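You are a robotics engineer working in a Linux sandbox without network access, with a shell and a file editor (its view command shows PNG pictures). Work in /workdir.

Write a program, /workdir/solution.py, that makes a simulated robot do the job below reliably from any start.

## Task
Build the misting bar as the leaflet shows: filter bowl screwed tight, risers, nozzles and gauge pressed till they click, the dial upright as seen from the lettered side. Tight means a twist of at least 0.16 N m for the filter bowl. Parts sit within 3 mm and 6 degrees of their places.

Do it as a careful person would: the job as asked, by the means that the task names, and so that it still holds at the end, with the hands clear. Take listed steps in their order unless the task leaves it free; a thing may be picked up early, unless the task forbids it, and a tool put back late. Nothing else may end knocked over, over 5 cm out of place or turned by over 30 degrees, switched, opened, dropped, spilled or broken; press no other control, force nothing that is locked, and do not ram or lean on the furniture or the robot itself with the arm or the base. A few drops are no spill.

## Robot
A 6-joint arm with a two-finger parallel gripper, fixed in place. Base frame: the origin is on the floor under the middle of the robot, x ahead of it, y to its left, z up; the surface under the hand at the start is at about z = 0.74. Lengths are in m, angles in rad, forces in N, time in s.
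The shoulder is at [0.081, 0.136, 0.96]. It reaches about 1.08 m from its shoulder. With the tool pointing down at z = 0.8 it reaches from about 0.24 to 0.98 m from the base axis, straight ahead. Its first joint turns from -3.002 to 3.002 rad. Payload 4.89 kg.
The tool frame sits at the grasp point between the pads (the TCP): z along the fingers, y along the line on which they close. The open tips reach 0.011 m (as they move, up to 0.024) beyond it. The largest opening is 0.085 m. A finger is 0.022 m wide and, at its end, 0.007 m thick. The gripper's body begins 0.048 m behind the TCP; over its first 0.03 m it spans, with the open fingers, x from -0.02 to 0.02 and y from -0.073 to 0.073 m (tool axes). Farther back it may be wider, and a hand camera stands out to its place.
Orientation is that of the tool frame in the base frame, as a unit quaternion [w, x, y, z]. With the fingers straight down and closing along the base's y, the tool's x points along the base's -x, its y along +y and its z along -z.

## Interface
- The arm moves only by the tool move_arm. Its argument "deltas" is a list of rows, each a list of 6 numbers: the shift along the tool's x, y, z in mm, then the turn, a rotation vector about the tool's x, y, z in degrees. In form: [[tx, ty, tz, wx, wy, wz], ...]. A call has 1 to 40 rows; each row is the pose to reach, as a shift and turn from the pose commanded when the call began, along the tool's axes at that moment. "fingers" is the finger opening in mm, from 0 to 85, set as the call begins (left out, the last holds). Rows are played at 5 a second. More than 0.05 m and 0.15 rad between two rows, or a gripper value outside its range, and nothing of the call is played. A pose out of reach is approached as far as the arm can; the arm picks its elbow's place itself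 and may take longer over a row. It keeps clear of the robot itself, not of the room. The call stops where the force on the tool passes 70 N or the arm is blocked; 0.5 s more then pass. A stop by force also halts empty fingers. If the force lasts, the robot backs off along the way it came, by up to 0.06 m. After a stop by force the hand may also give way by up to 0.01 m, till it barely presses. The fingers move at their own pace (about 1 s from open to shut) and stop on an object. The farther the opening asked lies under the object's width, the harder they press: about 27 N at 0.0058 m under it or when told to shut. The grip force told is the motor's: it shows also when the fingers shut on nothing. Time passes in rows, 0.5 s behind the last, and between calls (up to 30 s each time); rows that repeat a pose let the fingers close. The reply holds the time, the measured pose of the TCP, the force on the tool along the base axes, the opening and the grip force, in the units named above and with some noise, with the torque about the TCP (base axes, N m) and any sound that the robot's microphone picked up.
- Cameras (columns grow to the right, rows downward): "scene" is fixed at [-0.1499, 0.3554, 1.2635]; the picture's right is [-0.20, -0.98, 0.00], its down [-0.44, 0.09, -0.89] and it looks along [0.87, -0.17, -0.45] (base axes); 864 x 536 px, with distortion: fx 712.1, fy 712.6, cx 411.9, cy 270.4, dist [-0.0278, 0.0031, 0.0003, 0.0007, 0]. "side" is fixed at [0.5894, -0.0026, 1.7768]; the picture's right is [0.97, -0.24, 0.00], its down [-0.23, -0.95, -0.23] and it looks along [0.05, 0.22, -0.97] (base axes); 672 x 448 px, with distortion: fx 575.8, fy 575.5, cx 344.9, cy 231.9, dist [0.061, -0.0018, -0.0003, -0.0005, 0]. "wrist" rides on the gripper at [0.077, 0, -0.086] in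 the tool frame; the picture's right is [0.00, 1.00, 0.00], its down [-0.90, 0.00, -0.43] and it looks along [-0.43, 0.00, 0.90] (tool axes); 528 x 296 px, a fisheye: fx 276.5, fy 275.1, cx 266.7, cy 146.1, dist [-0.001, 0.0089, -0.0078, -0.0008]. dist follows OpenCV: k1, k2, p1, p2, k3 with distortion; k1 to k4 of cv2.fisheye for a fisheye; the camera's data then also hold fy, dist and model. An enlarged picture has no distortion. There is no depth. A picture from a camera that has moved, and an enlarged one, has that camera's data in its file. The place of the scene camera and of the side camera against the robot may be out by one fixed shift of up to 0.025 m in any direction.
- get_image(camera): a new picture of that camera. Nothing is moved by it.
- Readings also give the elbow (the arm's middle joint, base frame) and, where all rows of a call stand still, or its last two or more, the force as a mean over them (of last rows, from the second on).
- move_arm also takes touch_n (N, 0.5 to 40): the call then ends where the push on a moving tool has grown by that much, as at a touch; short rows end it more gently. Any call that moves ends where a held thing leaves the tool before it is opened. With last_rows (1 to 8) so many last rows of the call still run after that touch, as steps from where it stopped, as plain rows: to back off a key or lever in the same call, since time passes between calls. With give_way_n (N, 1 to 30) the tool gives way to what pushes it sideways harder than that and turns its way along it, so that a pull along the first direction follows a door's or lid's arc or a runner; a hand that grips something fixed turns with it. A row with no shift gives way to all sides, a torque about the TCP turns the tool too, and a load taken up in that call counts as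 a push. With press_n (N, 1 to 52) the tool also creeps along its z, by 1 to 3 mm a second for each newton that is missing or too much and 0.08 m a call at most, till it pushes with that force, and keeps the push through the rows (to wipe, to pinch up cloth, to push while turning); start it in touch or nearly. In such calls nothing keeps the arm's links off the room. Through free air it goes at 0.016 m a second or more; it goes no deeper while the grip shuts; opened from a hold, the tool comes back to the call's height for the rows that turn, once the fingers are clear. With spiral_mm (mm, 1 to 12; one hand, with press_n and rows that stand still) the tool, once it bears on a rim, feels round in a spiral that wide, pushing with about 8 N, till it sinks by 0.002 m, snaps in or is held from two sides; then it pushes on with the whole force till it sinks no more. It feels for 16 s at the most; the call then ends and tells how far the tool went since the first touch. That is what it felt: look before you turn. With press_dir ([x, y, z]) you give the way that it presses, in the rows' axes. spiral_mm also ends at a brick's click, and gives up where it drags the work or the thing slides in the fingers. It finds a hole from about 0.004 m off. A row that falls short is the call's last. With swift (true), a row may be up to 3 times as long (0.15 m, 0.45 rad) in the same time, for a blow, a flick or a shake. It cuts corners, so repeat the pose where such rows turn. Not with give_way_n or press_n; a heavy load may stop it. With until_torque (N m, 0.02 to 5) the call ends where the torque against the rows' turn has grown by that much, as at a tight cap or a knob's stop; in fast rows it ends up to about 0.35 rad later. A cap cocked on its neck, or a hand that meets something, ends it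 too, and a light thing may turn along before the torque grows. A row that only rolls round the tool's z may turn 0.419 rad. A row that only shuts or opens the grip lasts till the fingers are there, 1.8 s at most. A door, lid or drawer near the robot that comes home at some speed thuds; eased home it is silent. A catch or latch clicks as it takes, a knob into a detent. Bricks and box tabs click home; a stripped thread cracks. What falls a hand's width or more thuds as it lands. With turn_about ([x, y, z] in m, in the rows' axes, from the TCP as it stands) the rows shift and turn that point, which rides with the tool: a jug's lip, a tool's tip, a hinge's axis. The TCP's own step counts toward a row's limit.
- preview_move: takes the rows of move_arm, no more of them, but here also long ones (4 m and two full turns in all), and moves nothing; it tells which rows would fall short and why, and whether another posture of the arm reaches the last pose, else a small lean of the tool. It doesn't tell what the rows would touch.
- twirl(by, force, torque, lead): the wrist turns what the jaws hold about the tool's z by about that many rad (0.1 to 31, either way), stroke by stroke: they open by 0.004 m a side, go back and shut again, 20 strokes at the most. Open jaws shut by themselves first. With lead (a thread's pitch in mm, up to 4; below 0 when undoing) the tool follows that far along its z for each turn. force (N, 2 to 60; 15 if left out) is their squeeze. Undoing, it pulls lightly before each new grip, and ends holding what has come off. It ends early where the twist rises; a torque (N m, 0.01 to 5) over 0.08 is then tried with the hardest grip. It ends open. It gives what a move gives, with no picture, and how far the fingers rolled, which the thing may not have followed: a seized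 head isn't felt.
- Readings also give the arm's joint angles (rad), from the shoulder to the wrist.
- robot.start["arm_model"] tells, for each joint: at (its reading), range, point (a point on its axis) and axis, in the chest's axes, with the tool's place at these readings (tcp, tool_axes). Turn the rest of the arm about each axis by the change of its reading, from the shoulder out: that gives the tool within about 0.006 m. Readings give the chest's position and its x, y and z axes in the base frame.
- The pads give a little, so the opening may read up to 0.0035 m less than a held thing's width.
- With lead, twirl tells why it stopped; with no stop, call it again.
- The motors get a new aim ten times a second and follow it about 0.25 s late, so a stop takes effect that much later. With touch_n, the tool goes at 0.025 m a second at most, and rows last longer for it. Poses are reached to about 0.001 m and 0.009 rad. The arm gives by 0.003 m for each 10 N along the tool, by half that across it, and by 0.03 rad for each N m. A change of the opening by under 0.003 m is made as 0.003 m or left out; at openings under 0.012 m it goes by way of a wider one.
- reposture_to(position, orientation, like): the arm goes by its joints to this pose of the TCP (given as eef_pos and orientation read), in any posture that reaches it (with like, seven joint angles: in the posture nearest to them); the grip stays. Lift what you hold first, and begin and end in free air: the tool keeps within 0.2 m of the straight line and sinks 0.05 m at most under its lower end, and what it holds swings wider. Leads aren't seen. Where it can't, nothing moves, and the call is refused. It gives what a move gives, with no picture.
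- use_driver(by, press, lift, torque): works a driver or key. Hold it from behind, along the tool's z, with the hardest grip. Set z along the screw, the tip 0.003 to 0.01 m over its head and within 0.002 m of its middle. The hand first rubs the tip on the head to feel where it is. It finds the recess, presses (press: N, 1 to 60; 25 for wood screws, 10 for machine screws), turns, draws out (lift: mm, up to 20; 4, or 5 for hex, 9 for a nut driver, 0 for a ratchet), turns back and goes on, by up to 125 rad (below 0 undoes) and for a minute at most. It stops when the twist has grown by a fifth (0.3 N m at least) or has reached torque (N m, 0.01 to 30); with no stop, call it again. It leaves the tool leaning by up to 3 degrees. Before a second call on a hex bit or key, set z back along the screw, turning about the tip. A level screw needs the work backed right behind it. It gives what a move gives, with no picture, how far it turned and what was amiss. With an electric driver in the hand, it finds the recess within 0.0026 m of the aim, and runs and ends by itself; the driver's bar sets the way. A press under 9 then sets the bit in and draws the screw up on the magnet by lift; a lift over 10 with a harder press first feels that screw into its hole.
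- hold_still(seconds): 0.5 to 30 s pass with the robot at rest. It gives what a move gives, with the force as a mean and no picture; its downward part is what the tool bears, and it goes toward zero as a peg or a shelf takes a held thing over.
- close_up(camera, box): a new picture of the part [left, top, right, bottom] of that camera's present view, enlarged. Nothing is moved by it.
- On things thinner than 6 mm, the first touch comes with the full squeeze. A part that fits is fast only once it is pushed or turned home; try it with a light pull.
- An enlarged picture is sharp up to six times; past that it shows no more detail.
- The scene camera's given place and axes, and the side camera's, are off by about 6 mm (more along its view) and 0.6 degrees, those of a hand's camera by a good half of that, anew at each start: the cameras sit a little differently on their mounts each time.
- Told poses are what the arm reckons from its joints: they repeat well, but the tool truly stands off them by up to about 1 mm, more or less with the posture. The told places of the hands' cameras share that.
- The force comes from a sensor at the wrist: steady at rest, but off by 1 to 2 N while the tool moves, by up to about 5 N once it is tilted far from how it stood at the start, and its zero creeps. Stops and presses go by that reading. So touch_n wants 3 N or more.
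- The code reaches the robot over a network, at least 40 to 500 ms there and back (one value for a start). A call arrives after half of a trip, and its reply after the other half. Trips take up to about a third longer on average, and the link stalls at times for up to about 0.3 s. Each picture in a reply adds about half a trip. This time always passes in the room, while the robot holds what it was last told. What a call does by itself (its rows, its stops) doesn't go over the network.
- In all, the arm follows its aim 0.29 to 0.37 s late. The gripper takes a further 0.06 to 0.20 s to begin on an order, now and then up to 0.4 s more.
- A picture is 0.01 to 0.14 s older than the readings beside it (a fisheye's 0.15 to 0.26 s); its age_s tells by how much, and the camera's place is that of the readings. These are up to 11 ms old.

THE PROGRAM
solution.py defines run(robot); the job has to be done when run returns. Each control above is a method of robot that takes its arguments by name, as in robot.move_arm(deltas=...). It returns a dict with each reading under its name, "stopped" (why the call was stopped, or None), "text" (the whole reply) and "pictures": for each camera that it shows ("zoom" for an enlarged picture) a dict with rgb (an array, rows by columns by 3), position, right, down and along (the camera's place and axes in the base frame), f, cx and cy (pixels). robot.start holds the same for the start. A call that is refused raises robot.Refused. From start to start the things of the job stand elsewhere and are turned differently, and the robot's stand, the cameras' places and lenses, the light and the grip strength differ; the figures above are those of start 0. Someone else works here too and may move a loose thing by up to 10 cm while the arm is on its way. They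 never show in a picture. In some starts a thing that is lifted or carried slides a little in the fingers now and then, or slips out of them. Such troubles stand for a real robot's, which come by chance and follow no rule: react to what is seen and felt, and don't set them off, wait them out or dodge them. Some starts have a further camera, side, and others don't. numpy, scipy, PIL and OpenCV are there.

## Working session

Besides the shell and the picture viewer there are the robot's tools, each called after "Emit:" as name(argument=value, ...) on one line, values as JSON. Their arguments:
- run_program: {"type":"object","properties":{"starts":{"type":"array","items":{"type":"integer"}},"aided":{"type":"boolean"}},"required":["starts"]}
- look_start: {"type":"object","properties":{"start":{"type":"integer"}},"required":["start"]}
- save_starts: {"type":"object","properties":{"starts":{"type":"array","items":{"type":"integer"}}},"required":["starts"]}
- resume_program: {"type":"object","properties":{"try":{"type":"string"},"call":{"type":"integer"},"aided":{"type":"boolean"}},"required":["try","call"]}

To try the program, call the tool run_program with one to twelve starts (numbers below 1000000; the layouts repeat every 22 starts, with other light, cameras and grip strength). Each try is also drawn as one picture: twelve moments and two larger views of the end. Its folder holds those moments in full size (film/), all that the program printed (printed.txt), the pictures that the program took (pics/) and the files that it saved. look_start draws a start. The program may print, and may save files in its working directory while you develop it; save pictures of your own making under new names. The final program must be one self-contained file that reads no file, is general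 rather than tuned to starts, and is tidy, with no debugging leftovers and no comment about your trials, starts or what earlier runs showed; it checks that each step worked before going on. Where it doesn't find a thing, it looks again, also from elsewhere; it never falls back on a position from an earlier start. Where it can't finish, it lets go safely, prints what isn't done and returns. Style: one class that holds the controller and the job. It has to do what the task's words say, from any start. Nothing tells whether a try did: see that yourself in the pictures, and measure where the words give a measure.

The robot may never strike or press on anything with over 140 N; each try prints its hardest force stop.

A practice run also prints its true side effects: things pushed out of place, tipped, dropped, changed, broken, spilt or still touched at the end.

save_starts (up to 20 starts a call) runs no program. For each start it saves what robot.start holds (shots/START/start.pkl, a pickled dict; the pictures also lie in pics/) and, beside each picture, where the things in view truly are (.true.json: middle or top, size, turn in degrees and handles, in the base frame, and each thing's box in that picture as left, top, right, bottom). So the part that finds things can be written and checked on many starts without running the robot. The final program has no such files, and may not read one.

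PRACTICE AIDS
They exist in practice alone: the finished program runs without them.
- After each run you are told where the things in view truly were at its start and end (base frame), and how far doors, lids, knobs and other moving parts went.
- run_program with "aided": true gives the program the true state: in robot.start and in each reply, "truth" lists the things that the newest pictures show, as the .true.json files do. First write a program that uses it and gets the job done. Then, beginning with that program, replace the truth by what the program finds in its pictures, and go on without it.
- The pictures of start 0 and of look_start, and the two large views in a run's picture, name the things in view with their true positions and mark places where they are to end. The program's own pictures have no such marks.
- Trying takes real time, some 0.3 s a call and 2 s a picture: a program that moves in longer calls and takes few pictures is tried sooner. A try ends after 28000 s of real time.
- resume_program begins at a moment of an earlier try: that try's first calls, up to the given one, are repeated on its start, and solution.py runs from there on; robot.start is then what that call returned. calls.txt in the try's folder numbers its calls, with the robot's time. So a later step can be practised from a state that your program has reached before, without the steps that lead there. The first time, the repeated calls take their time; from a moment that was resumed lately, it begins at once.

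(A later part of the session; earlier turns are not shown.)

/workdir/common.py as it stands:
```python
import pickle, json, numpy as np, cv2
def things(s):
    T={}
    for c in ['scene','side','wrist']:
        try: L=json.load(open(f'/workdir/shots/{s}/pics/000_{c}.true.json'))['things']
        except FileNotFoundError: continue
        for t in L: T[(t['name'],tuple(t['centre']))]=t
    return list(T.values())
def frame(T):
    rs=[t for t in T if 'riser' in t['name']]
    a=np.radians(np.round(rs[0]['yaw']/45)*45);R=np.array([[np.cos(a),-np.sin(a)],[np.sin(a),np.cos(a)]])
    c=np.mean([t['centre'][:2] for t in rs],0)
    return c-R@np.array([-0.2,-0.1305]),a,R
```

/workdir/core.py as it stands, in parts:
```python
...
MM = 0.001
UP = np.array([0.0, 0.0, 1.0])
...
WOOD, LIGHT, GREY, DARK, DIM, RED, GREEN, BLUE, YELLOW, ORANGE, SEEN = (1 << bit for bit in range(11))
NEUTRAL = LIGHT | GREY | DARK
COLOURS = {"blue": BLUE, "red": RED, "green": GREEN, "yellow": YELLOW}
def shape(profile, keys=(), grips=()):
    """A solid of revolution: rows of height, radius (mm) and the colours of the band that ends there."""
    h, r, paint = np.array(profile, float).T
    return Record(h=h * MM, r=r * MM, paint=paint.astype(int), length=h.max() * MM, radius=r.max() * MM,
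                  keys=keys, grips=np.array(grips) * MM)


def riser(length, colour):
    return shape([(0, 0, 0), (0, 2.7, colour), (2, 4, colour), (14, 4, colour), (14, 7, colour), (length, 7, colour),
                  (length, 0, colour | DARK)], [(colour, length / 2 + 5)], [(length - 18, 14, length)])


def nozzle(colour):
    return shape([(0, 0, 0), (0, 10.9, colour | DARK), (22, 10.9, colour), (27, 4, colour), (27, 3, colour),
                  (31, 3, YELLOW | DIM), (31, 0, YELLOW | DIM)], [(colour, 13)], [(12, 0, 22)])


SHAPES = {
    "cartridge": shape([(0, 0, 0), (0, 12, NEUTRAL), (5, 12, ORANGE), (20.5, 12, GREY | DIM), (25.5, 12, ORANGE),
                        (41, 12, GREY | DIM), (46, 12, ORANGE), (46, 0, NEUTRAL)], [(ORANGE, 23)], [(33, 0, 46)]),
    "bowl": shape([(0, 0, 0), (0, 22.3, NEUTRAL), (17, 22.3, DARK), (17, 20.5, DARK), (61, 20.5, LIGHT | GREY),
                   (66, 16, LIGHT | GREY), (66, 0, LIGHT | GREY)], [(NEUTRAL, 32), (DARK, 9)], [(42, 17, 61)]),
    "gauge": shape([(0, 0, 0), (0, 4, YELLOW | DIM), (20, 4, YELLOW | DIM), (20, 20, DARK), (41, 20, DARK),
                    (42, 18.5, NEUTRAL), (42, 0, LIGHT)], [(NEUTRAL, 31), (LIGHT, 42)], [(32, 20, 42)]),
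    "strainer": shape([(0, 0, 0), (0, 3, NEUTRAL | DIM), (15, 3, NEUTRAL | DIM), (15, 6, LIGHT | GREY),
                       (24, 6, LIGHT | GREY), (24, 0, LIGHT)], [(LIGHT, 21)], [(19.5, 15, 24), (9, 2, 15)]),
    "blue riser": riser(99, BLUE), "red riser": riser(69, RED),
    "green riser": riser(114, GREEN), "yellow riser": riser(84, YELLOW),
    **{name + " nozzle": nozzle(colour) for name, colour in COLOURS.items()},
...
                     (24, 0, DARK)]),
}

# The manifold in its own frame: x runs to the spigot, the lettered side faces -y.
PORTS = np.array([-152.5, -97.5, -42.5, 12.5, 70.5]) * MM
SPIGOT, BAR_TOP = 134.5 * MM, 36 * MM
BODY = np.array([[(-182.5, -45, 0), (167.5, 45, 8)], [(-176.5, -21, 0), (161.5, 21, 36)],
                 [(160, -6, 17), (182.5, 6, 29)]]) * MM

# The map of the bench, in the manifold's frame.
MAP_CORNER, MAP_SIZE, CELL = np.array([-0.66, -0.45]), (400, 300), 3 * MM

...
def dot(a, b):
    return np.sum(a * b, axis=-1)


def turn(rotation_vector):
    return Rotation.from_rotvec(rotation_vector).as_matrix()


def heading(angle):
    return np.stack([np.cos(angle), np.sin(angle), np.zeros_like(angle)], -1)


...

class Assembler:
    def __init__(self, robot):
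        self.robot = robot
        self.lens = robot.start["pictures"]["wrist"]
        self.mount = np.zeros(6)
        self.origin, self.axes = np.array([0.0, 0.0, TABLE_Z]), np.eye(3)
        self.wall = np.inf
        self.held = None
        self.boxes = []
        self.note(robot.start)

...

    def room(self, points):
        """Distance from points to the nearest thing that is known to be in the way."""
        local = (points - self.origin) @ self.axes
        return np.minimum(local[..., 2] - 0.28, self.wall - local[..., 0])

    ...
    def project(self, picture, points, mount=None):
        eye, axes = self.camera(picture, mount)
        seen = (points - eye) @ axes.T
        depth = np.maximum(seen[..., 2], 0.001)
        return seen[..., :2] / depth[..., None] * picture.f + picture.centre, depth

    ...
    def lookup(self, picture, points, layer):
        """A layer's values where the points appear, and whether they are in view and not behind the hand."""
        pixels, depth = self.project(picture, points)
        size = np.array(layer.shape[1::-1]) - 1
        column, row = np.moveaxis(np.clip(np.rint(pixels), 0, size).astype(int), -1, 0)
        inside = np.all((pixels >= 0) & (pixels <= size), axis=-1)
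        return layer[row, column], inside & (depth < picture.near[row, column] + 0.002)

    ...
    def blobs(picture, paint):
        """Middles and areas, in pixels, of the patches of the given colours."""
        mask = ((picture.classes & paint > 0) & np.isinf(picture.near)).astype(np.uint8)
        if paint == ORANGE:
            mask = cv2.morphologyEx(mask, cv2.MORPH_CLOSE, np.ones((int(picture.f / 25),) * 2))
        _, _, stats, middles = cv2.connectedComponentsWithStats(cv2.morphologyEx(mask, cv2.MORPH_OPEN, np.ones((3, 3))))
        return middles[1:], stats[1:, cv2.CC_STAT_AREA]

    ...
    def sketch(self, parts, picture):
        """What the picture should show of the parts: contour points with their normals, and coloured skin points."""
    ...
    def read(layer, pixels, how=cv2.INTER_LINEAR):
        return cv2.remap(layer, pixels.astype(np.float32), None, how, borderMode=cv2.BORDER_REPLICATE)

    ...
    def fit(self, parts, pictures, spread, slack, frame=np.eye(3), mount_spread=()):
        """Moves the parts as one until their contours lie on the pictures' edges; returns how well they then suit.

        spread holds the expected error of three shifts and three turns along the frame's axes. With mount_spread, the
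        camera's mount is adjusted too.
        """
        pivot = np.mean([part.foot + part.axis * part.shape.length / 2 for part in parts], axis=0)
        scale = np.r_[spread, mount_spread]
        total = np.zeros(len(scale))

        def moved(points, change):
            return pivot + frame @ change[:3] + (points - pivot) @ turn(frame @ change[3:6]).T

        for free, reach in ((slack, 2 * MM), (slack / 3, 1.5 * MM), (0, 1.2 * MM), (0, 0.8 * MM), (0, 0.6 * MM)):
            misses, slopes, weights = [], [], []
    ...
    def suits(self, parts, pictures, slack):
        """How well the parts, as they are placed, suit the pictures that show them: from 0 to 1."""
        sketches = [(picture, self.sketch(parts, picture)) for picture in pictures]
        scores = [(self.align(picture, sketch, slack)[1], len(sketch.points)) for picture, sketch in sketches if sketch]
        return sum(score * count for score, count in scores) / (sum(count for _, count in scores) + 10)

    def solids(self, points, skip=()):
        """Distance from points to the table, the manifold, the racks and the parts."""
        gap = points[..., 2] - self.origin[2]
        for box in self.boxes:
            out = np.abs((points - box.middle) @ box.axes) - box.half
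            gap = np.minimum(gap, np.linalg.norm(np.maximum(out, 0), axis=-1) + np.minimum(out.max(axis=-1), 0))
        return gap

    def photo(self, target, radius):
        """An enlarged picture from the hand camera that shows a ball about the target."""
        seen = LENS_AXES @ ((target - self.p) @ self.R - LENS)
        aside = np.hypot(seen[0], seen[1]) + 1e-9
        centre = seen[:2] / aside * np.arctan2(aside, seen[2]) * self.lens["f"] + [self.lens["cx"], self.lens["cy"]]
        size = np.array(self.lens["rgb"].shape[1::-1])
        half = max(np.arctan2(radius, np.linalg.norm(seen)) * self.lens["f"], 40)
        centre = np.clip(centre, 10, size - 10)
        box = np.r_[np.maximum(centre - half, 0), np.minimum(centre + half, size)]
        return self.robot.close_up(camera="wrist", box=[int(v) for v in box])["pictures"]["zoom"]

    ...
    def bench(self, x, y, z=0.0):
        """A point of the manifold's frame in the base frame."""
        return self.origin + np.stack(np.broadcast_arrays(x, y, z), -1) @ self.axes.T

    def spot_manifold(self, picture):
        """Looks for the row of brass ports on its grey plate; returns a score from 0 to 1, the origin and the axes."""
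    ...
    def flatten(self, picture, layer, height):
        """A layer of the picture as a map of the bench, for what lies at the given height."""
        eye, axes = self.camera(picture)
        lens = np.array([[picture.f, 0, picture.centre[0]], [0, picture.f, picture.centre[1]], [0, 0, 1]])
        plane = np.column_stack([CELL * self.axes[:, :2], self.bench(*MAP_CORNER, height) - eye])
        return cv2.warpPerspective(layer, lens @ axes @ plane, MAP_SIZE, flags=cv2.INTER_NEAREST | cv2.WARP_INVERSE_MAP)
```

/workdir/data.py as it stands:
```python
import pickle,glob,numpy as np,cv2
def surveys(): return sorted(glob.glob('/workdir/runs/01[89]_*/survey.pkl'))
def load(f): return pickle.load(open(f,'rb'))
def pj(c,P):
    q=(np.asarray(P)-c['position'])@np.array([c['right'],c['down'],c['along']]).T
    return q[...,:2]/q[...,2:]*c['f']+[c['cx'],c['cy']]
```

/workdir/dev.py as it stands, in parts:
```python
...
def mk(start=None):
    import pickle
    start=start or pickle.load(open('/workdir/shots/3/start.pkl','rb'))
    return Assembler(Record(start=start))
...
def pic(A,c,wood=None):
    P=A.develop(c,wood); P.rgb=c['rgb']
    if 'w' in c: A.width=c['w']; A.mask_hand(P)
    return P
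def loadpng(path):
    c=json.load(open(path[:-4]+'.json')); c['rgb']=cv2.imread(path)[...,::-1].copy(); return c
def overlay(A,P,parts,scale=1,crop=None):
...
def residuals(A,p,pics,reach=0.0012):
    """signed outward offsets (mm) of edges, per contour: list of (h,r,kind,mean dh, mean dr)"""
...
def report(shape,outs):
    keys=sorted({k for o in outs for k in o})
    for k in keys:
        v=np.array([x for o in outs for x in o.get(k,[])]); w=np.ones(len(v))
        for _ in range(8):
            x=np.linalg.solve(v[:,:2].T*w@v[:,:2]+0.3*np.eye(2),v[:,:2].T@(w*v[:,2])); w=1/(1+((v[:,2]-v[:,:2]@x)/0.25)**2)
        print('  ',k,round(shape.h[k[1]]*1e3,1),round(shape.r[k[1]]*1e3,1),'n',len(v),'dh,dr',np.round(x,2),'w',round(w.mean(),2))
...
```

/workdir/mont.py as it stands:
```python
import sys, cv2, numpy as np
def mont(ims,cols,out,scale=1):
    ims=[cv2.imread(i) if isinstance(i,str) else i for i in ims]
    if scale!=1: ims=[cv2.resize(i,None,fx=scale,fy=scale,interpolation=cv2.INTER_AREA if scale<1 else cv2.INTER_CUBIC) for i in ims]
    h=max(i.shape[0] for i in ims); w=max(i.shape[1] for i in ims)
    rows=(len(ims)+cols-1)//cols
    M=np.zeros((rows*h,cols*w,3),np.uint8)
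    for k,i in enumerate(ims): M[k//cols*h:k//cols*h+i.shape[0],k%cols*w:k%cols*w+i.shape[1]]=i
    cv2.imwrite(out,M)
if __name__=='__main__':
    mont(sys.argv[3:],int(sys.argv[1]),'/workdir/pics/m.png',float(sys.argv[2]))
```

```bash
cd /workdir; python - <<'E'
s=open('core.py').read()
s+='''
    def place_manifold(self, origin, axes):
        """Takes this as the manifold's pose, and puts its body, ports and spigot there."""
        self.origin, self.axes = origin, axes
        self.body = [Record(middle=self.bench(*(low + high) / 2), half=(high - low) / 2, axes=axes) for low, high in BODY]
        for fitting, x in zip(self.fittings, np.r_[PORTS, SPIGOT]):
            fitting.foot, fitting.axis = self.bench(x, 0, BAR_TOP), UP

    def register(self, pictures, slack, mount_spread=()):
        """Fits the manifold's pose to the pictures; returns how well it then suits them."""
        spread = [slack, slack, MM, 0.0003, 0.0003, 4 * slack]
        score = self.fit(self.fittings, pictures, spread, slack, mount_spread=mount_spread)
        along = self.fittings[-1].foot - self.fittings[0].foot
        axes = turn(np.arctan2(along[1], along[0]) * UP)
        self.place_manifold(self.fittings[2].foot - axes @ [PORTS[2], 0, BAR_TOP], axes)
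        return score
'''
s=s.replace('''        self.boxes = []
''','''        self.body, self.racks, self.parts = [], [], []
        self.fittings = [Record(name=name, shape=SHAPES[name]) for name in ["port"] * len(PORTS) + ["spigot"]]
''')
a=s.index('    def solids'); b=s.index('    def photo')
s=s[:a]+s[b:]
s=s.replace('''    def room(self, points):''','''    def solids(self, points, skip=(), reach=0.002):
        """Distance from points to the table, the manifold, the racks and the parts; true up to the given reach."""
        flat = points.reshape(-1, 3)
        gap = flat[:, 2] - self.origin[2]
        for box in self.body + self.racks:
            close = np.flatnonzero(flat[:, 2] < box.middle[2] + box.half[2] + reach)
            gap[close] = np.minimum(gap[close], outside(np.abs((flat[close] - box.middle) @ box.axes) - box.half))
        for part in self.fittings + self.parts:
            if part is self.held or any(part is other for other in skip):
                continue
            size = np.hypot(part.shape.length / 2, part.shape.radius) + reach
            close = np.flatnonzero(np.abs(flat[:, 0] - middle(part)[0]) < size)
            close = close[np.linalg.norm(flat[close] - middle(part), axis=1) < size]
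            if len(close):
                gap[close] = np.minimum(gap[close], self.gap_to(part, flat[close]))
        return gap.reshape(points.shape[:-1])

    @staticmethod
    def gap_to(part, points):
        """Distance from points to a part, which is taken as a stack of cylinders."""
        offset = points - part.foot
        height = (offset @ part.axis)[..., None]
        aside = np.linalg.norm(offset - height * part.axis, axis=-1, keepdims=True)
        low, high, radius = part.shape.bands
        return outside(np.stack([np.maximum(low - height, height - high), aside - radius], -1)).min(axis=-1)

    def room(self, points):''')
s=s.replace('''    return Record(h=h * MM, r=r * MM, paint=paint.astype(int), length=h.max() * MM, radius=r.max() * MM,
''','''    bands = np.array([h[:-1], h[1:], np.maximum(r[:-1], r[1:])])[:, np.diff(h) > 0] * MM
    return Record(h=h * MM, r=r * MM, paint=paint.astype(int), length=h.max() * MM, radius=r.max() * MM, bands=bands,
''')
s=s.replace('''class Assembler:''','''def middle(part):
    return part.foot + part.axis * part.shape.length / 2


def outside(excess):
    """Signed distance to a box, from how far each coordinate lies beyond its faces."""
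    return np.linalg.norm(np.maximum(excess, 0), axis=-1) + np.minimum(excess.max(axis=-1), 0)


class Assembler:''')
s=s.replace("pivot = np.mean([part.foot + part.axis * part.shape.length / 2 for part in parts], axis=0)","pivot = np.mean([middle(part) for part in parts], axis=0)")
open('core.py','w').write(s)
E
cat > t_reg.py <<'E'
from dev import *
import pickle
out={}
for f in data.surveys():
    d=data.load(f); A=mk(d['start']); t=time.time()
    P=[pic(A,c) for c in d['pics'] if c['tag']=='survey']; wood=np.mean([p.wood for p in P],0)
    C=[pic(A,c,wood) for c in d['pics'] if c['tag']=='cal']
    A.place_manifold(*A.spot_manifold(P[0])[1:])
    s0=A.register(P[:1],0.012)
    e0=np.round((A.origin-d['origin'])@A.axes*1e3,1),round(np.degrees(A.axes[:,0]@d['axes'][:,1]),2)
    s=A.register(P+C,0.014,[.003]*3+[.006]*3)
    print(f[-22:-11],round(s0,2),*e0,round(s,2),'mount',np.round(A.mount*1e3,1),'dorig',np.round((A.origin-d['origin'])@A.axes*1e3,1),'yaw',round(np.degrees(A.axes[:,0]@d['axes'][:,1]),2),round(time.time()-t,1))
    out[f]=(A.mount,A.origin,A.axes)
pickle.dump(out,open('reg.pkl','wb'))
E
cat >> dev.py <<'E'
def scene(i):
    import pickle
    f=data.surveys()[i]; d=data.load(f); A=mk(d['start']); A.mount,o,ax=pickle.load(open('/workdir/reg.pkl','rb'))[f]; A.place_manifold(o,ax)
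    P=[pic(A,c) for c in d['pics'] if c['tag']=='survey']
    return A,P,d
E
python t_reg.py
```

```text
18_start101 0.36 [-0.8 -1.7  1. ] 0.07 0.56 mount [-0.9 -0.9  3.2 -0.1 -0.9 -0.9] dorig [-0.8 -1.3 -0.7] yaw 0.01 2.4
18_start102 0.32 [-1.2  0.9  0.1] 0.34 0.54 mount [-2.1 -0.3  1.3  1.4  2.1 -4.6] dorig [ 0.5 -0.7 -1.4] yaw 0.04 1.8
19_start103 0.41 [-7.3 -0.1  0.6] 0.39 0.54 mount [-2.8  0.   1.9  0.9 10.7 -3.1] dorig [-0.2 -1.  -0.6] yaw 0.05 1.9
19_start104 0.39 [ 3.3 -2.3 -2.1] 0.24 0.52 mount [ 2.4  0.  -4.3 -4.2 -4.6 -3.3] dorig [-1.1  0.4 -0.3] yaw 0.04 2.1
19_start105 0.41 [-2.2  1.5 -0.5] 0.53 0.59 mount [ 0.1 -0.1 -2.1  5.9  2.4 -6.7] dorig [-0.3  1.9  0.9] yaw 0.0 2.4
19_start106 0.33 [-0.2 -0.2 -0.3] -0.71 0.56 mount [-1.1  0.9  3.  -2.2 -4.5 -2. ] dorig [-1.8 -1.2 -0.6] yaw 0.06 1.7
19_start107 0.3 [-5.9 -1.2  0. ] -1.51 0.52 mount [-0.5  5.6  1.6  2.  -2.2 -3.8] dorig [-0.7 -1.5 -0.5] yaw 0.03 1.4
19_start108 0.4 [ 2.7  0.2 -1.6] 0.23 0.55 mount [ 3.2 -1.7 -5.5  0.9  3.7  0. ] dorig [-0.2 -0.2 -0.6] yaw 0.11 1.4
19_start109 0.43 [ 7.2 -0.6 -2.5] -0.47 0.6 mount [ 6.3 -2.8 -7.7 -4.4  2.8  5.9] dorig [-0.3 -1.9 -1.2] yaw -0.05 1.5
19_start110 0.29 [-3.4  8.1 -0.1] -1.24 0.57 mount [-6.3 -2.4  5.7  0.7  4.4  9.2] dorig [-0.6 -1.  -1.3] yaw -0.05 1.6
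19_start111 0.51 [ 2.7  0.5 -3.7] -0.09 0.65 mount [ 0.5 -4.4 -5.4  6.9 -2.7  0.2] dorig [-0.6  0.4 -1. ] yaw -0.0 1.8
19_start112 0.29 [-4.6  6.9 -1. ] -2.01 0.5 mount [-1.9  5.1 -6.3 -5.   2.4  1.8] dorig [-0.8  0.2 -0.1] yaw -0.05 1.5
```

```bash
cd /workdir; cat > t_v.py <<'E'
from dev import *
ims=[]
for i in (0,3,5,8):
    A,P,d=scene(i)
    red=[];bare=0;seen=0
    for p in P:
        ok=((p.classes&SEEN>0)&np.isinf(p.near))
        wood=(p.classes&WOOD>0)&ok
        r=np.where(wood,p.tones[...,1]-0.4*p.tones[...,2],np.nan).astype(np.float32)
        m=A.flatten(p,r+1,0.023)-1; m[m<-0.9]=np.nan; red.append(m)
        bare=bare+A.flatten(p,cv2.erode(wood.astype(np.uint8),np.ones((3,3))),0).astype(int); seen=seen+A.flatten(p,ok.astype(np.uint8),0).astype(int)
    import warnings; warnings.simplefilter('ignore')
    m=np.nanmedian(red,0)
    a=cv2.applyColorMap(np.clip(np.nan_to_num(m,nan=-1)*2500+64,0,255).astype(np.uint8),cv2.COLORMAP_JET)
    b=np.dstack([(bare>0)*255,np.clip(bare*40,0,255),np.clip(seen*40,0,255)]).astype(np.uint8)
    ims+=[a[::-1],b[::-1]]
mont(ims[0::2]+ims[1::2],4,'pics/m.png')
E
python t_v.py
```

```text
(no output)
```

View /workdir/pics/m.png

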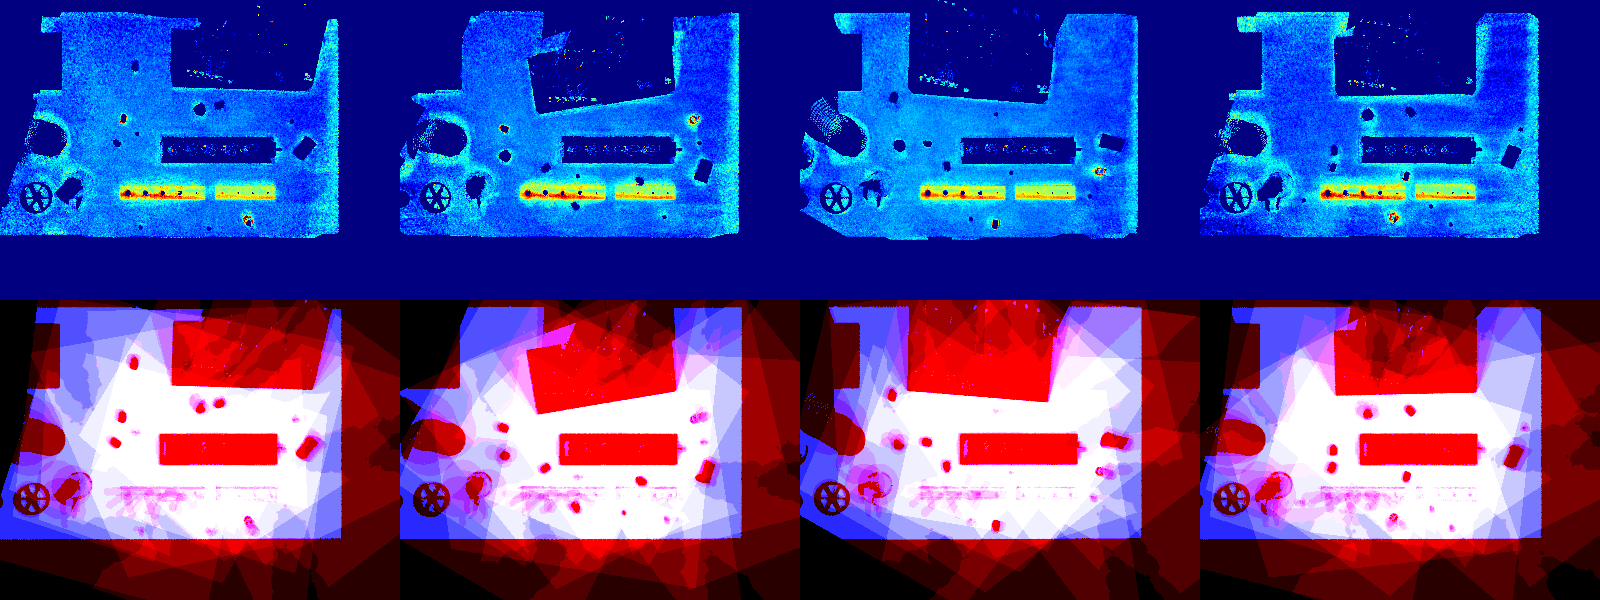

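```bash
cd /workdir; cat > t_v.py <<'E'
from dev import *
ims=[];im2=[]
for i,k in ((0,8),(3,9),(5,7),(8,10),(9,9),(10,8)):
    A,P,d=scene(i); p=P[k]
    u=A.project(p,A.bench(-0.42,-0.12,0.06))[0]
    ims.append(cv2.getRectSubPix(np.ascontiguousarray(p.rgb[...,::-1]),(260,260),tuple(map(float,u))))
    s=cv2.GaussianBlur(p.tones[...,1]+p.tones[...,2],(0,0),1)
    im2.append(cv2.getRectSubPix(cv2.applyColorMap(np.clip(s*500+160,0,255).astype(np.uint8),cv2.COLORMAP_JET),(260,260),tuple(map(float,u))))
mont(ims+im2,6,'pics/m.png')
E
python t_v.py
```

```text
(no output)
```

View /workdir/pics/m.png

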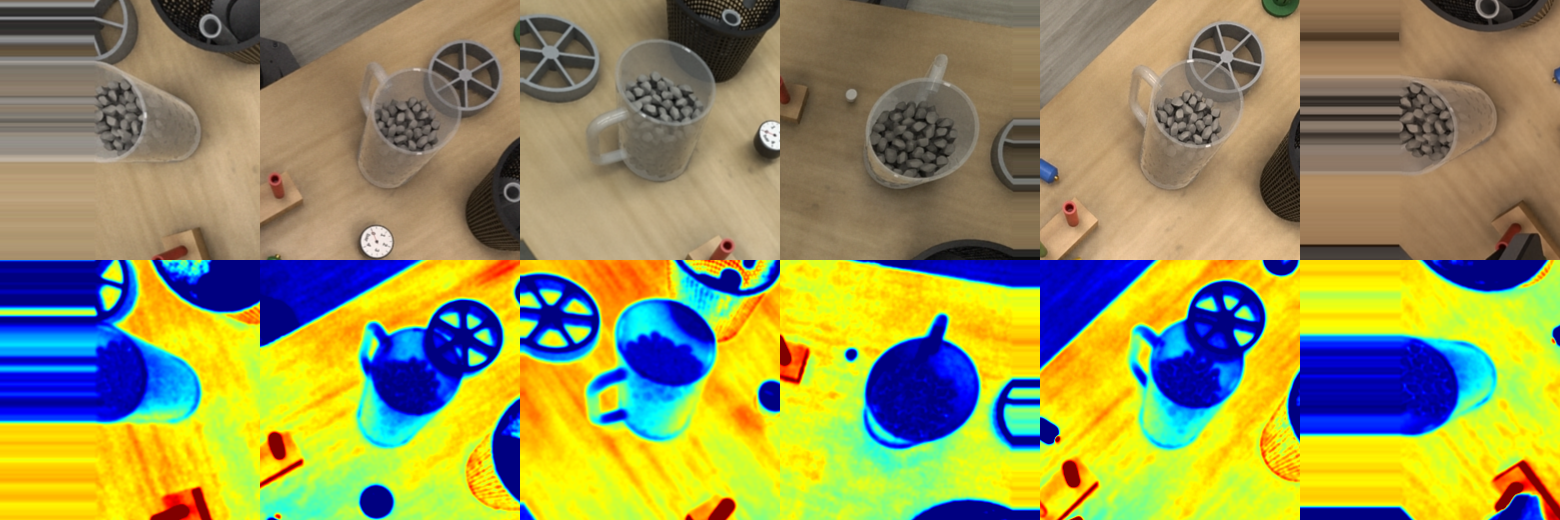

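```bash
cd /workdir; python - <<'E'
s=open('core.py').read()
s=s.replace('''# The map of the bench, in the manifold's frame.
''','''RACK_TOP = 23 * MM

# The map of the bench, in the manifold's frame.
''').replace("29)]]) * MM\n\nRACK_TOP","29)]]) * MM\nRACK_TOP")
s+='''
    def find_racks(self, pictures):
        """Finds the wooden racks, which are a little redder than the table."""
        total, count = 0.0, 0.0
        for picture in pictures:
            wooden = ((picture.classes & WOOD > 0) & np.isinf(picture.near)).astype(np.float32)
            redness = np.clip(picture.tones[..., 1] - 0.4 * picture.tones[..., 2], -0.01, 0.05)
            total = total + self.flatten(picture, redness * wooden, RACK_TOP)
            count = count + self.flatten(picture, wooden, RACK_TOP)
        redness = ndimage.uniform_filter(total, 2) / np.maximum(ndimage.uniform_filter(count, 2), 1)
        reddish = ndimage.binary_fill_holes((redness > np.median(redness[count > 2]) + 0.021) & (count > 1))
        labels, number = ndimage.label(ndimage.binary_opening(reddish, np.ones((8, 12))))
        self.racks = []
        for label in range(1, number + 1):
            cells = np.argwhere(labels == label)[:, ::-1]
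            centre, size, angle = cv2.minAreaRect(cells.astype(np.float32))
            if max(size) * CELL > 0.1:
                self.racks.append(Record(middle=self.bench(*(MAP_CORNER + CELL * np.array(centre)), RACK_TOP / 2),
                                         half=np.r_[CELL * (np.array(size) + 1), RACK_TOP] / 2,
                                         axes=self.axes @ turn(np.radians(angle) * UP)))

    # ---- finding the parts ----

    def sightings(self, pictures, paint, form):
        """Points where patches of this colour, about the size of this shape, are seen from several sides."""
        views = []
        for picture in pictures:
            middles, areas = self.blobs(picture, paint)
            eye, rays = self.rays(picture, middles)
            areas = areas * ((eye[2] - self.origin[2]) / picture.f / rays[:, 2]) ** 2 / form.radius
            keep = (rays[:, 2] < -0.3) & (areas > 0.8 * form.radius) & (areas < 3 * form.length + 5 * form.radius)
            if keep.any():
                views.append((eye, rays[keep]))
        if not views:
            return []
        heights = self.origin[2] + np.arange(2, 110, 2) * MM
        points = np.vstack([eye + rays[:, None] * ((heights - eye[2]) / rays[:, 2:])[..., None] for eye, rays in views])
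        votes = 0.0
        for eye, rays in views:
            miss = dot(points - eye, points - eye) - ((points - eye) @ rays.T).max(axis=2) ** 2
            votes = votes + np.exp(-miss / (0.002 + 0.1 * form.length) ** 2)
        points, votes = points[np.arange(len(points)), votes.argmax(axis=1)], votes.max(axis=1)
        share = votes / np.maximum(sum(self.lookup(picture, points, picture.near)[1] for picture in pictures), 2)
        found = []
        for k in np.argsort(-votes):
            if votes[k] > 1.4 and share[k] > 0.25 and all(np.linalg.norm(points[k] - p) > 0.015 for p in found):
                found.append(points[k])
        return found

    def recognise(self, name, point, height, pictures):
        """The part in the pose that suits the pictures best, with this height of its axis near the point."""
        pictures = [picture for picture in pictures if self.lookup(picture, point, picture.near)[1]]
        trials = [Record(name=name, shape=SHAPES[name], foot=point - height * axis, axis=axis)
                  for axis in np.vstack([UP, -UP, heading(np.radians(np.arange(0, 360, 20)))])]
        for trial in trials:
            low, high, radius = trial.shape.bands
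            lowest = np.minimum(low * trial.axis[2], high * trial.axis[2]) - radius * np.hypot(*trial.axis[:2])
            trial.foot[2] = max(trial.foot[2], self.origin[2] - lowest.min())
        for few, keep in ((pictures[::len(pictures) // 2 + 1], 6), (pictures, 2)):
            trials = sorted(trials, key=lambda trial: -self.suits([trial], few, 0.004))[:keep]
        for trial in trials:
            trial.score = self.fit([trial], pictures, [0.005] * 3 + [0.15] * 3, 0.004)
        return max(trials, key=lambda trial: trial.score)
'''
open('core.py','w').write(s)
E
cat > t_det.py <<'E'
from dev import *
import sys
for i in map(int,sys.argv[1:]):
    A,P,d=scene(i); t=time.time(); A.find_racks(P)
    print(i,'racks',[(np.round((r.middle-A.origin)@A.axes*1e3)[:2].tolist(),np.round(r.half*2e3)[:2].tolist()) for r in A.racks])
    T=[p for p in map(truth_part,d['truth']) if p]
    for name in SHAPES:
        out=[]
        for paint,h in SHAPES[name].keys:
            for pt in A.sightings(P,paint,SHAPES[name]):
                if A.solids(pt[None])[0]<0.002: continue
                p=A.recognise(name,pt,h*MM,P)
                tr=min([q for q in T if q.name==name],key=lambda q:np.linalg.norm(middle(q)-middle(p)),default=None)
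                e=np.linalg.norm(middle(tr)-middle(p))*1e3 if tr else 999
                out.append((round(p.score,2),f'[{e:.1f}mm {np.degrees(np.arccos(np.clip(tr.axis@p.axis,-1,1))):.0f}d]' if e<15 else ''))
        if out: print('  ',name,' '.join(f'{a}{b}' for a,b in sorted(out,reverse=True)))
    print(time.time()-t)
E
python t_det.py 0 3
```

```text
0 racks [([-173.0, -128.0], [48.0, 252.0]), ([74.0, -128.0], [42.0, 180.0])]
   cartridge 0.73[0.8mm 180d] 0.35[6.3mm 170d] 0.12
   bowl 0.62[4.4mm 2d] 0.45[5.4mm 5d] 0.42 0.41[6.1mm 1d] 0.37 0.36 0.36 0.35 0.35 0.34 0.33 0.32 0.31 0.31 0.31 0.31 0.3 0.29 0.28 0.28 0.26[14.3mm 20d] 0.25 0.22 0.22 0.2 0.15 0.1 0.03
   gauge 0.79[2.2mm 1d] 0.79[2.1mm 1d] 0.75[0.7mm 1d] 0.28 0.28 0.26 0.26 0.25 0.22 0.2 0.2 0.19 0.17 0.13 0.1 0.03
   strainer 0.7[1.2mm 2d] 0.65 0.63 0.63 0.6 0.6 0.59[1.5mm 1d] 0.59[1.0mm 2d] 0.59 0.57 0.56[1.8mm 3d] 0.56 0.56 0.54 0.53 0.52 0.52 0.51 0.5 0.5 0.49 0.49 0.48 0.45 0.45 0.45 0.44 0.44 0.41 0.41 0.38 0.36 0.28 0.24 0.24 0.17 0.15 0.11
   blue riser 0.6[3.8mm 1d] 0.35 0.12
   red riser 0.71[5.6mm 1d] 0.45 0.17 0.16
   green riser 0.62 0.22 0.15 0.15 0.13
   yellow riser 0.87[3.8mm 1d] 0.38 0.34 0.13 0.12
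   blue nozzle 0.74[2.1mm 7d] 0.27 0.14
   red nozzle 0.8[2.3mm 5d] 0.33 0.26 0.22 0.15
   green nozzle 0.79[1.8mm 8d] 0.3 0.22 0.18
   yellow nozzle 0.87[4.2mm 6d] 0.48 0.32
36.66970491409302
3 racks [([-171.0, -126.0], [51.0, 255.0]), ([74.0, -126.0], [51.0, 180.0])]
   cartridge 0.7[0.5mm 179d] 0.16 0.1 0.08
   bowl 0.66[1.2mm 3d] 0.64[1.4mm 3d] 0.64[1.4mm 3d] 0.43 0.36 0.34 0.32 0.31 0.31 0.3 0.29 0.29 0.29 0.29 0.29 0.27 0.27 0.26 0.25 0.23 0.22 0.19 0.17 0.06
   gauge 0.69[1.8mm 5d] 0.68[1.6mm 1d] 0.68[1.6mm 1d] 0.27 0.26 0.25 0.23 0.18 0.1 0.1 0.09 0.07 0.05
   strainer 0.72[0.9mm 1d] 0.68[0.7mm 3d] 0.67[1.0mm 3d] 0.64 0.62 0.62 0.6[1.1mm 3d] 0.6 0.6 0.57[6.7mm 173d] 0.57 0.55 0.55 0.55 0.54 0.54 0.53 0.49 0.48 0.48 0.24 0.05
   blue riser 0.57[9.5mm 2d] 0.38 0.1 0.1
   red riser 0.77[3.6mm 2d] 0.45 0.14 0.12
   green riser 0.68[14.9mm 179d] 0.31 0.12 0.12 0.11
   yellow riser 0.87[3.9mm 1d] 0.29 0.15 0.12 0.1
   blue nozzle 0.83[7.8mm 176d] 0.34 0.14
   red nozzle 0.78[3.2mm 5d] 0.33 0.26 0.22 0.22
   green nozzle 0.78[2.6mm 6d] 0.34 0.3 0.2
   yellow nozzle 0.78[1.3mm 4d] 0.5
29.843417167663574
```

```bash
cd /workdir; ls runs/005_start3/pics | tr '\n' ' '; cd runs/005_start3/pics; python /workdir/mont.py 6 0.5 $(ls *_zoom.png | head -30)
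```

```text
000_scene.json 000_scene.png 000_side.json 000_side.png 000_wrist.json 000_wrist.png 001_zoom.json 001_zoom.png 002_zoom.json 002_zoom.png 003_zoom.json 003_zoom.png 004_zoom.json 004_zoom.png 005_zoom.json 005_zoom.png 006_zoom.json 006_zoom.png 007_zoom.json 007_zoom.png 008_zoom.json 008_zoom.png 013_zoom.json 013_zoom.png 018_zoom.json 018_zoom.png 023_zoom.json 023_zoom.png 028_zoom.json 028_zoom.png 033_zoom.json 033_zoom.png 038_zoom.json 038_zoom.png 043_zoom.json 043_zoom.png 048_zoom.json 048_zoom.png 053_zoom.json 053_zoom.png 058_zoom.json 058_zoom.png 063_zoom.json 063_zoom.png 068_zoom.json 068_zoom.png 073_zoom.json 073_zoom.png 078_zoom.json 078_zoom.png 
```

View /workdir/pics/m.png

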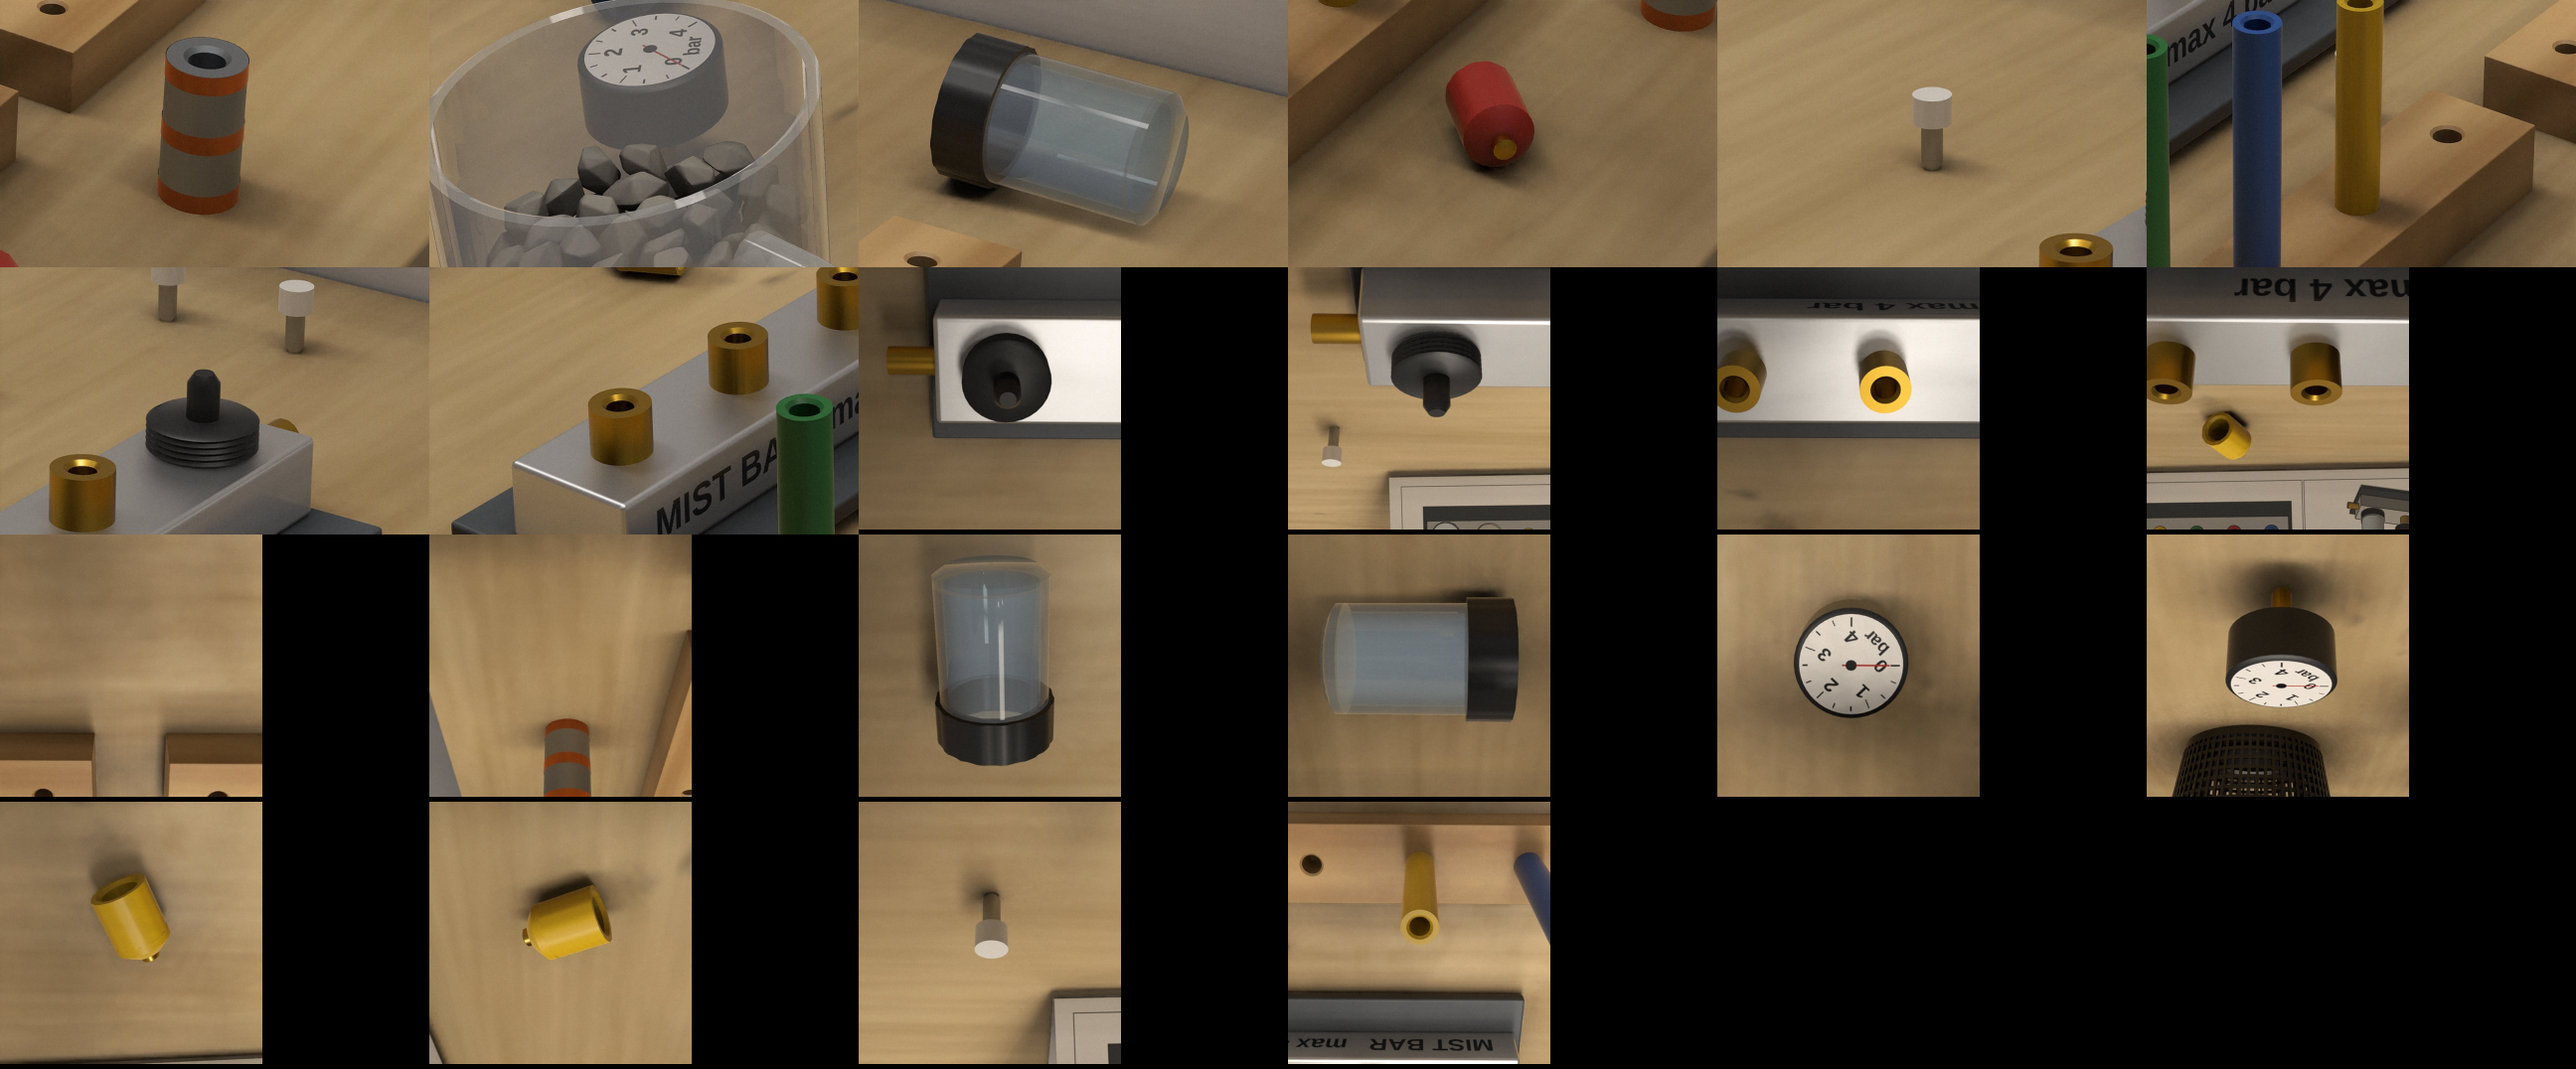

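```bash
cd /workdir; python - <<'E'
s=open('core.py').read()
a=s.index('def riser('); b=s.index('# The manifold in its own frame')
s=s[:a]+'''def riser(length, colour):
    return shape([(0, 0, 0), (0, 2.7, colour), (2, 4, colour), (14, 4, colour), (14, 7, colour), (length, 7, colour),
                  (length, 4.5, colour), (length, 0, 0)], [(colour, length / 2 + 7)], [(length - 18, 14, length)])


def nozzle(colour):
    return shape([(0, 0, 0), (0, 8, colour | DARK), (0, 10.9, colour), (22, 10.9, colour), (27, 4, colour), (27, 3, 0),
                  (31, 3, YELLOW | DIM), (31, 0, YELLOW | DIM)], [(colour, 13)], [(12, 0, 22)])


SHAPES = {
    "cartridge": shape([(0, 0, 0), (0, 7, NEUTRAL), (0, 12, NEUTRAL), (5, 12, ORANGE), (20.5, 12, GREY | DIM),
                        (25.5, 12, ORANGE), (41, 12, GREY | DIM), (46, 12, ORANGE), (46, 7, NEUTRAL), (46, 0, NEUTRAL)],
                       [(ORANGE, 23), (NEUTRAL, 46)], [(33, 0, 46)]),
    "bowl": shape([(0, 0, 0), (0, 22.3, NEUTRAL), (17, 22.3, DARK), (17, 20.5, DARK), (61, 20.5, LIGHT | GREY),
                   (66, 16, LIGHT | GREY), (66, 0, LIGHT | GREY)], [(NEUTRAL, 32), (DARK, 9)], [(42, 17, 61)]),
    "gauge": shape([(0, 0, 0), (0, 4, YELLOW | DIM), (20, 4, YELLOW | DIM), (20, 20, DARK), (41, 20, DARK),
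                    (42, 18.5, NEUTRAL), (42, 0, LIGHT)], [(NEUTRAL, 31), (LIGHT, 42)], [(32, 20, 42)]),
    "strainer": shape([(0, 0, 0), (0, 3, NEUTRAL | DIM), (15, 3, NEUTRAL | DIM), (15, 6, LIGHT | GREY),
                       (24, 6, LIGHT | GREY), (24, 0, LIGHT)], [(LIGHT, 21)], [(19.5, 15, 24), (9, 2, 15)]),
    "blue riser": riser(99, BLUE), "red riser": riser(69, RED),
    "green riser": riser(114, GREEN), "yellow riser": riser(84, YELLOW),
    **{name + " nozzle": nozzle(colour) for name, colour in COLOURS.items()},
    "port": shape([(0, 0, 0), (0, 9.2, 0), (16, 9.2, YELLOW), (16, 0, YELLOW)]),
    "spigot": shape([(0, 0, 0), (0, 16.8, 0), (9, 16.8, DARK), (9, 4.9, DARK), (21, 4.9, DARK), (24, 3, DARK),
                     (24, 0, DARK)]),
}

'''+s[b:]
open('core.py','w').write(s)
E
cat > t_prof.py <<'E'
from dev import *
from common import things
A=mk(); T=[p for p in map(truth_part,things(3)) if p]
D='/workdir/runs/005_start3/pics/'
use={'cartridge':[1],'bowl':[3,43,48],'gauge':[53,58],'red nozzle':[4],'yellow nozzle':[63,68],'strainer':[5,73],'yellow riser':[78]}
ims=[]
for name,ids in use.items():
    R=[]
    for i in ids:
        c=loadpng(D+f'{i:03d}_zoom.png'); P=pic(A,c)
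        H,W=P.classes.shape
        p=copy.deepcopy(min([q for q in T if q.name==name],key=lambda q:np.linalg.norm(A.project(P,middle(q))[0]-[W/2,H/2])))
        for sl in (0.02,0.003,0): s=A.fit([p],[P],[.02,.02,.0003]+[0.01,0.01,0.1],sl)
        R.append(residuals(A,p,[P],0.002)); k=A.sketch([p],P)
        ims.append(overlay(A,P,[p],k.scale*390/(1.35*max(p.shape.length,0.035)),390))
    print(name,round(s,2)); report(SHAPES[name],R)
mont(ims,4,'pics/m.png')
E
python t_prof.py
```

```text
Traceback (most recent call last):
  File "/workdir/t_prof.py", line 13, in <module>
    for sl in (0.02,0.003,0): s=A.fit([p],[P],[.02,.02,.0003]+[0.01,0.01,0.1],sl)
                                ~~~~~^^^^^^^^^^^^^^^^^^^^^^^^^^^^^^^^^^^^^^^^^^^^
  File "/workdir/core.py", line 489, in fit
    sketch = self.sketch(parts, picture)
  File "/workdir/core.py", line 424, in sketch
    seen[seen] = np.all(self.solids(sight[seen, 5:], parts) > -0.7 * MM, axis=1)
                        ~~~~~~~~~~~^^^^^^^^^^^^^^^^^^^^^^^^
  File "/workdir/core.py", line 189, in solids
    close = np.flatnonzero(np.abs(flat[:, 0] - middle(part)[0]) < size)
                                               ~~~~~~^^^^^^
  File "/workdir/core.py", line 99, in middle
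    return part.foot + part.axis * part.shape.length / 2
           ^^^^^^^^^
AttributeError: 'types.SimpleNamespace' object has no attribute 'foot'
```

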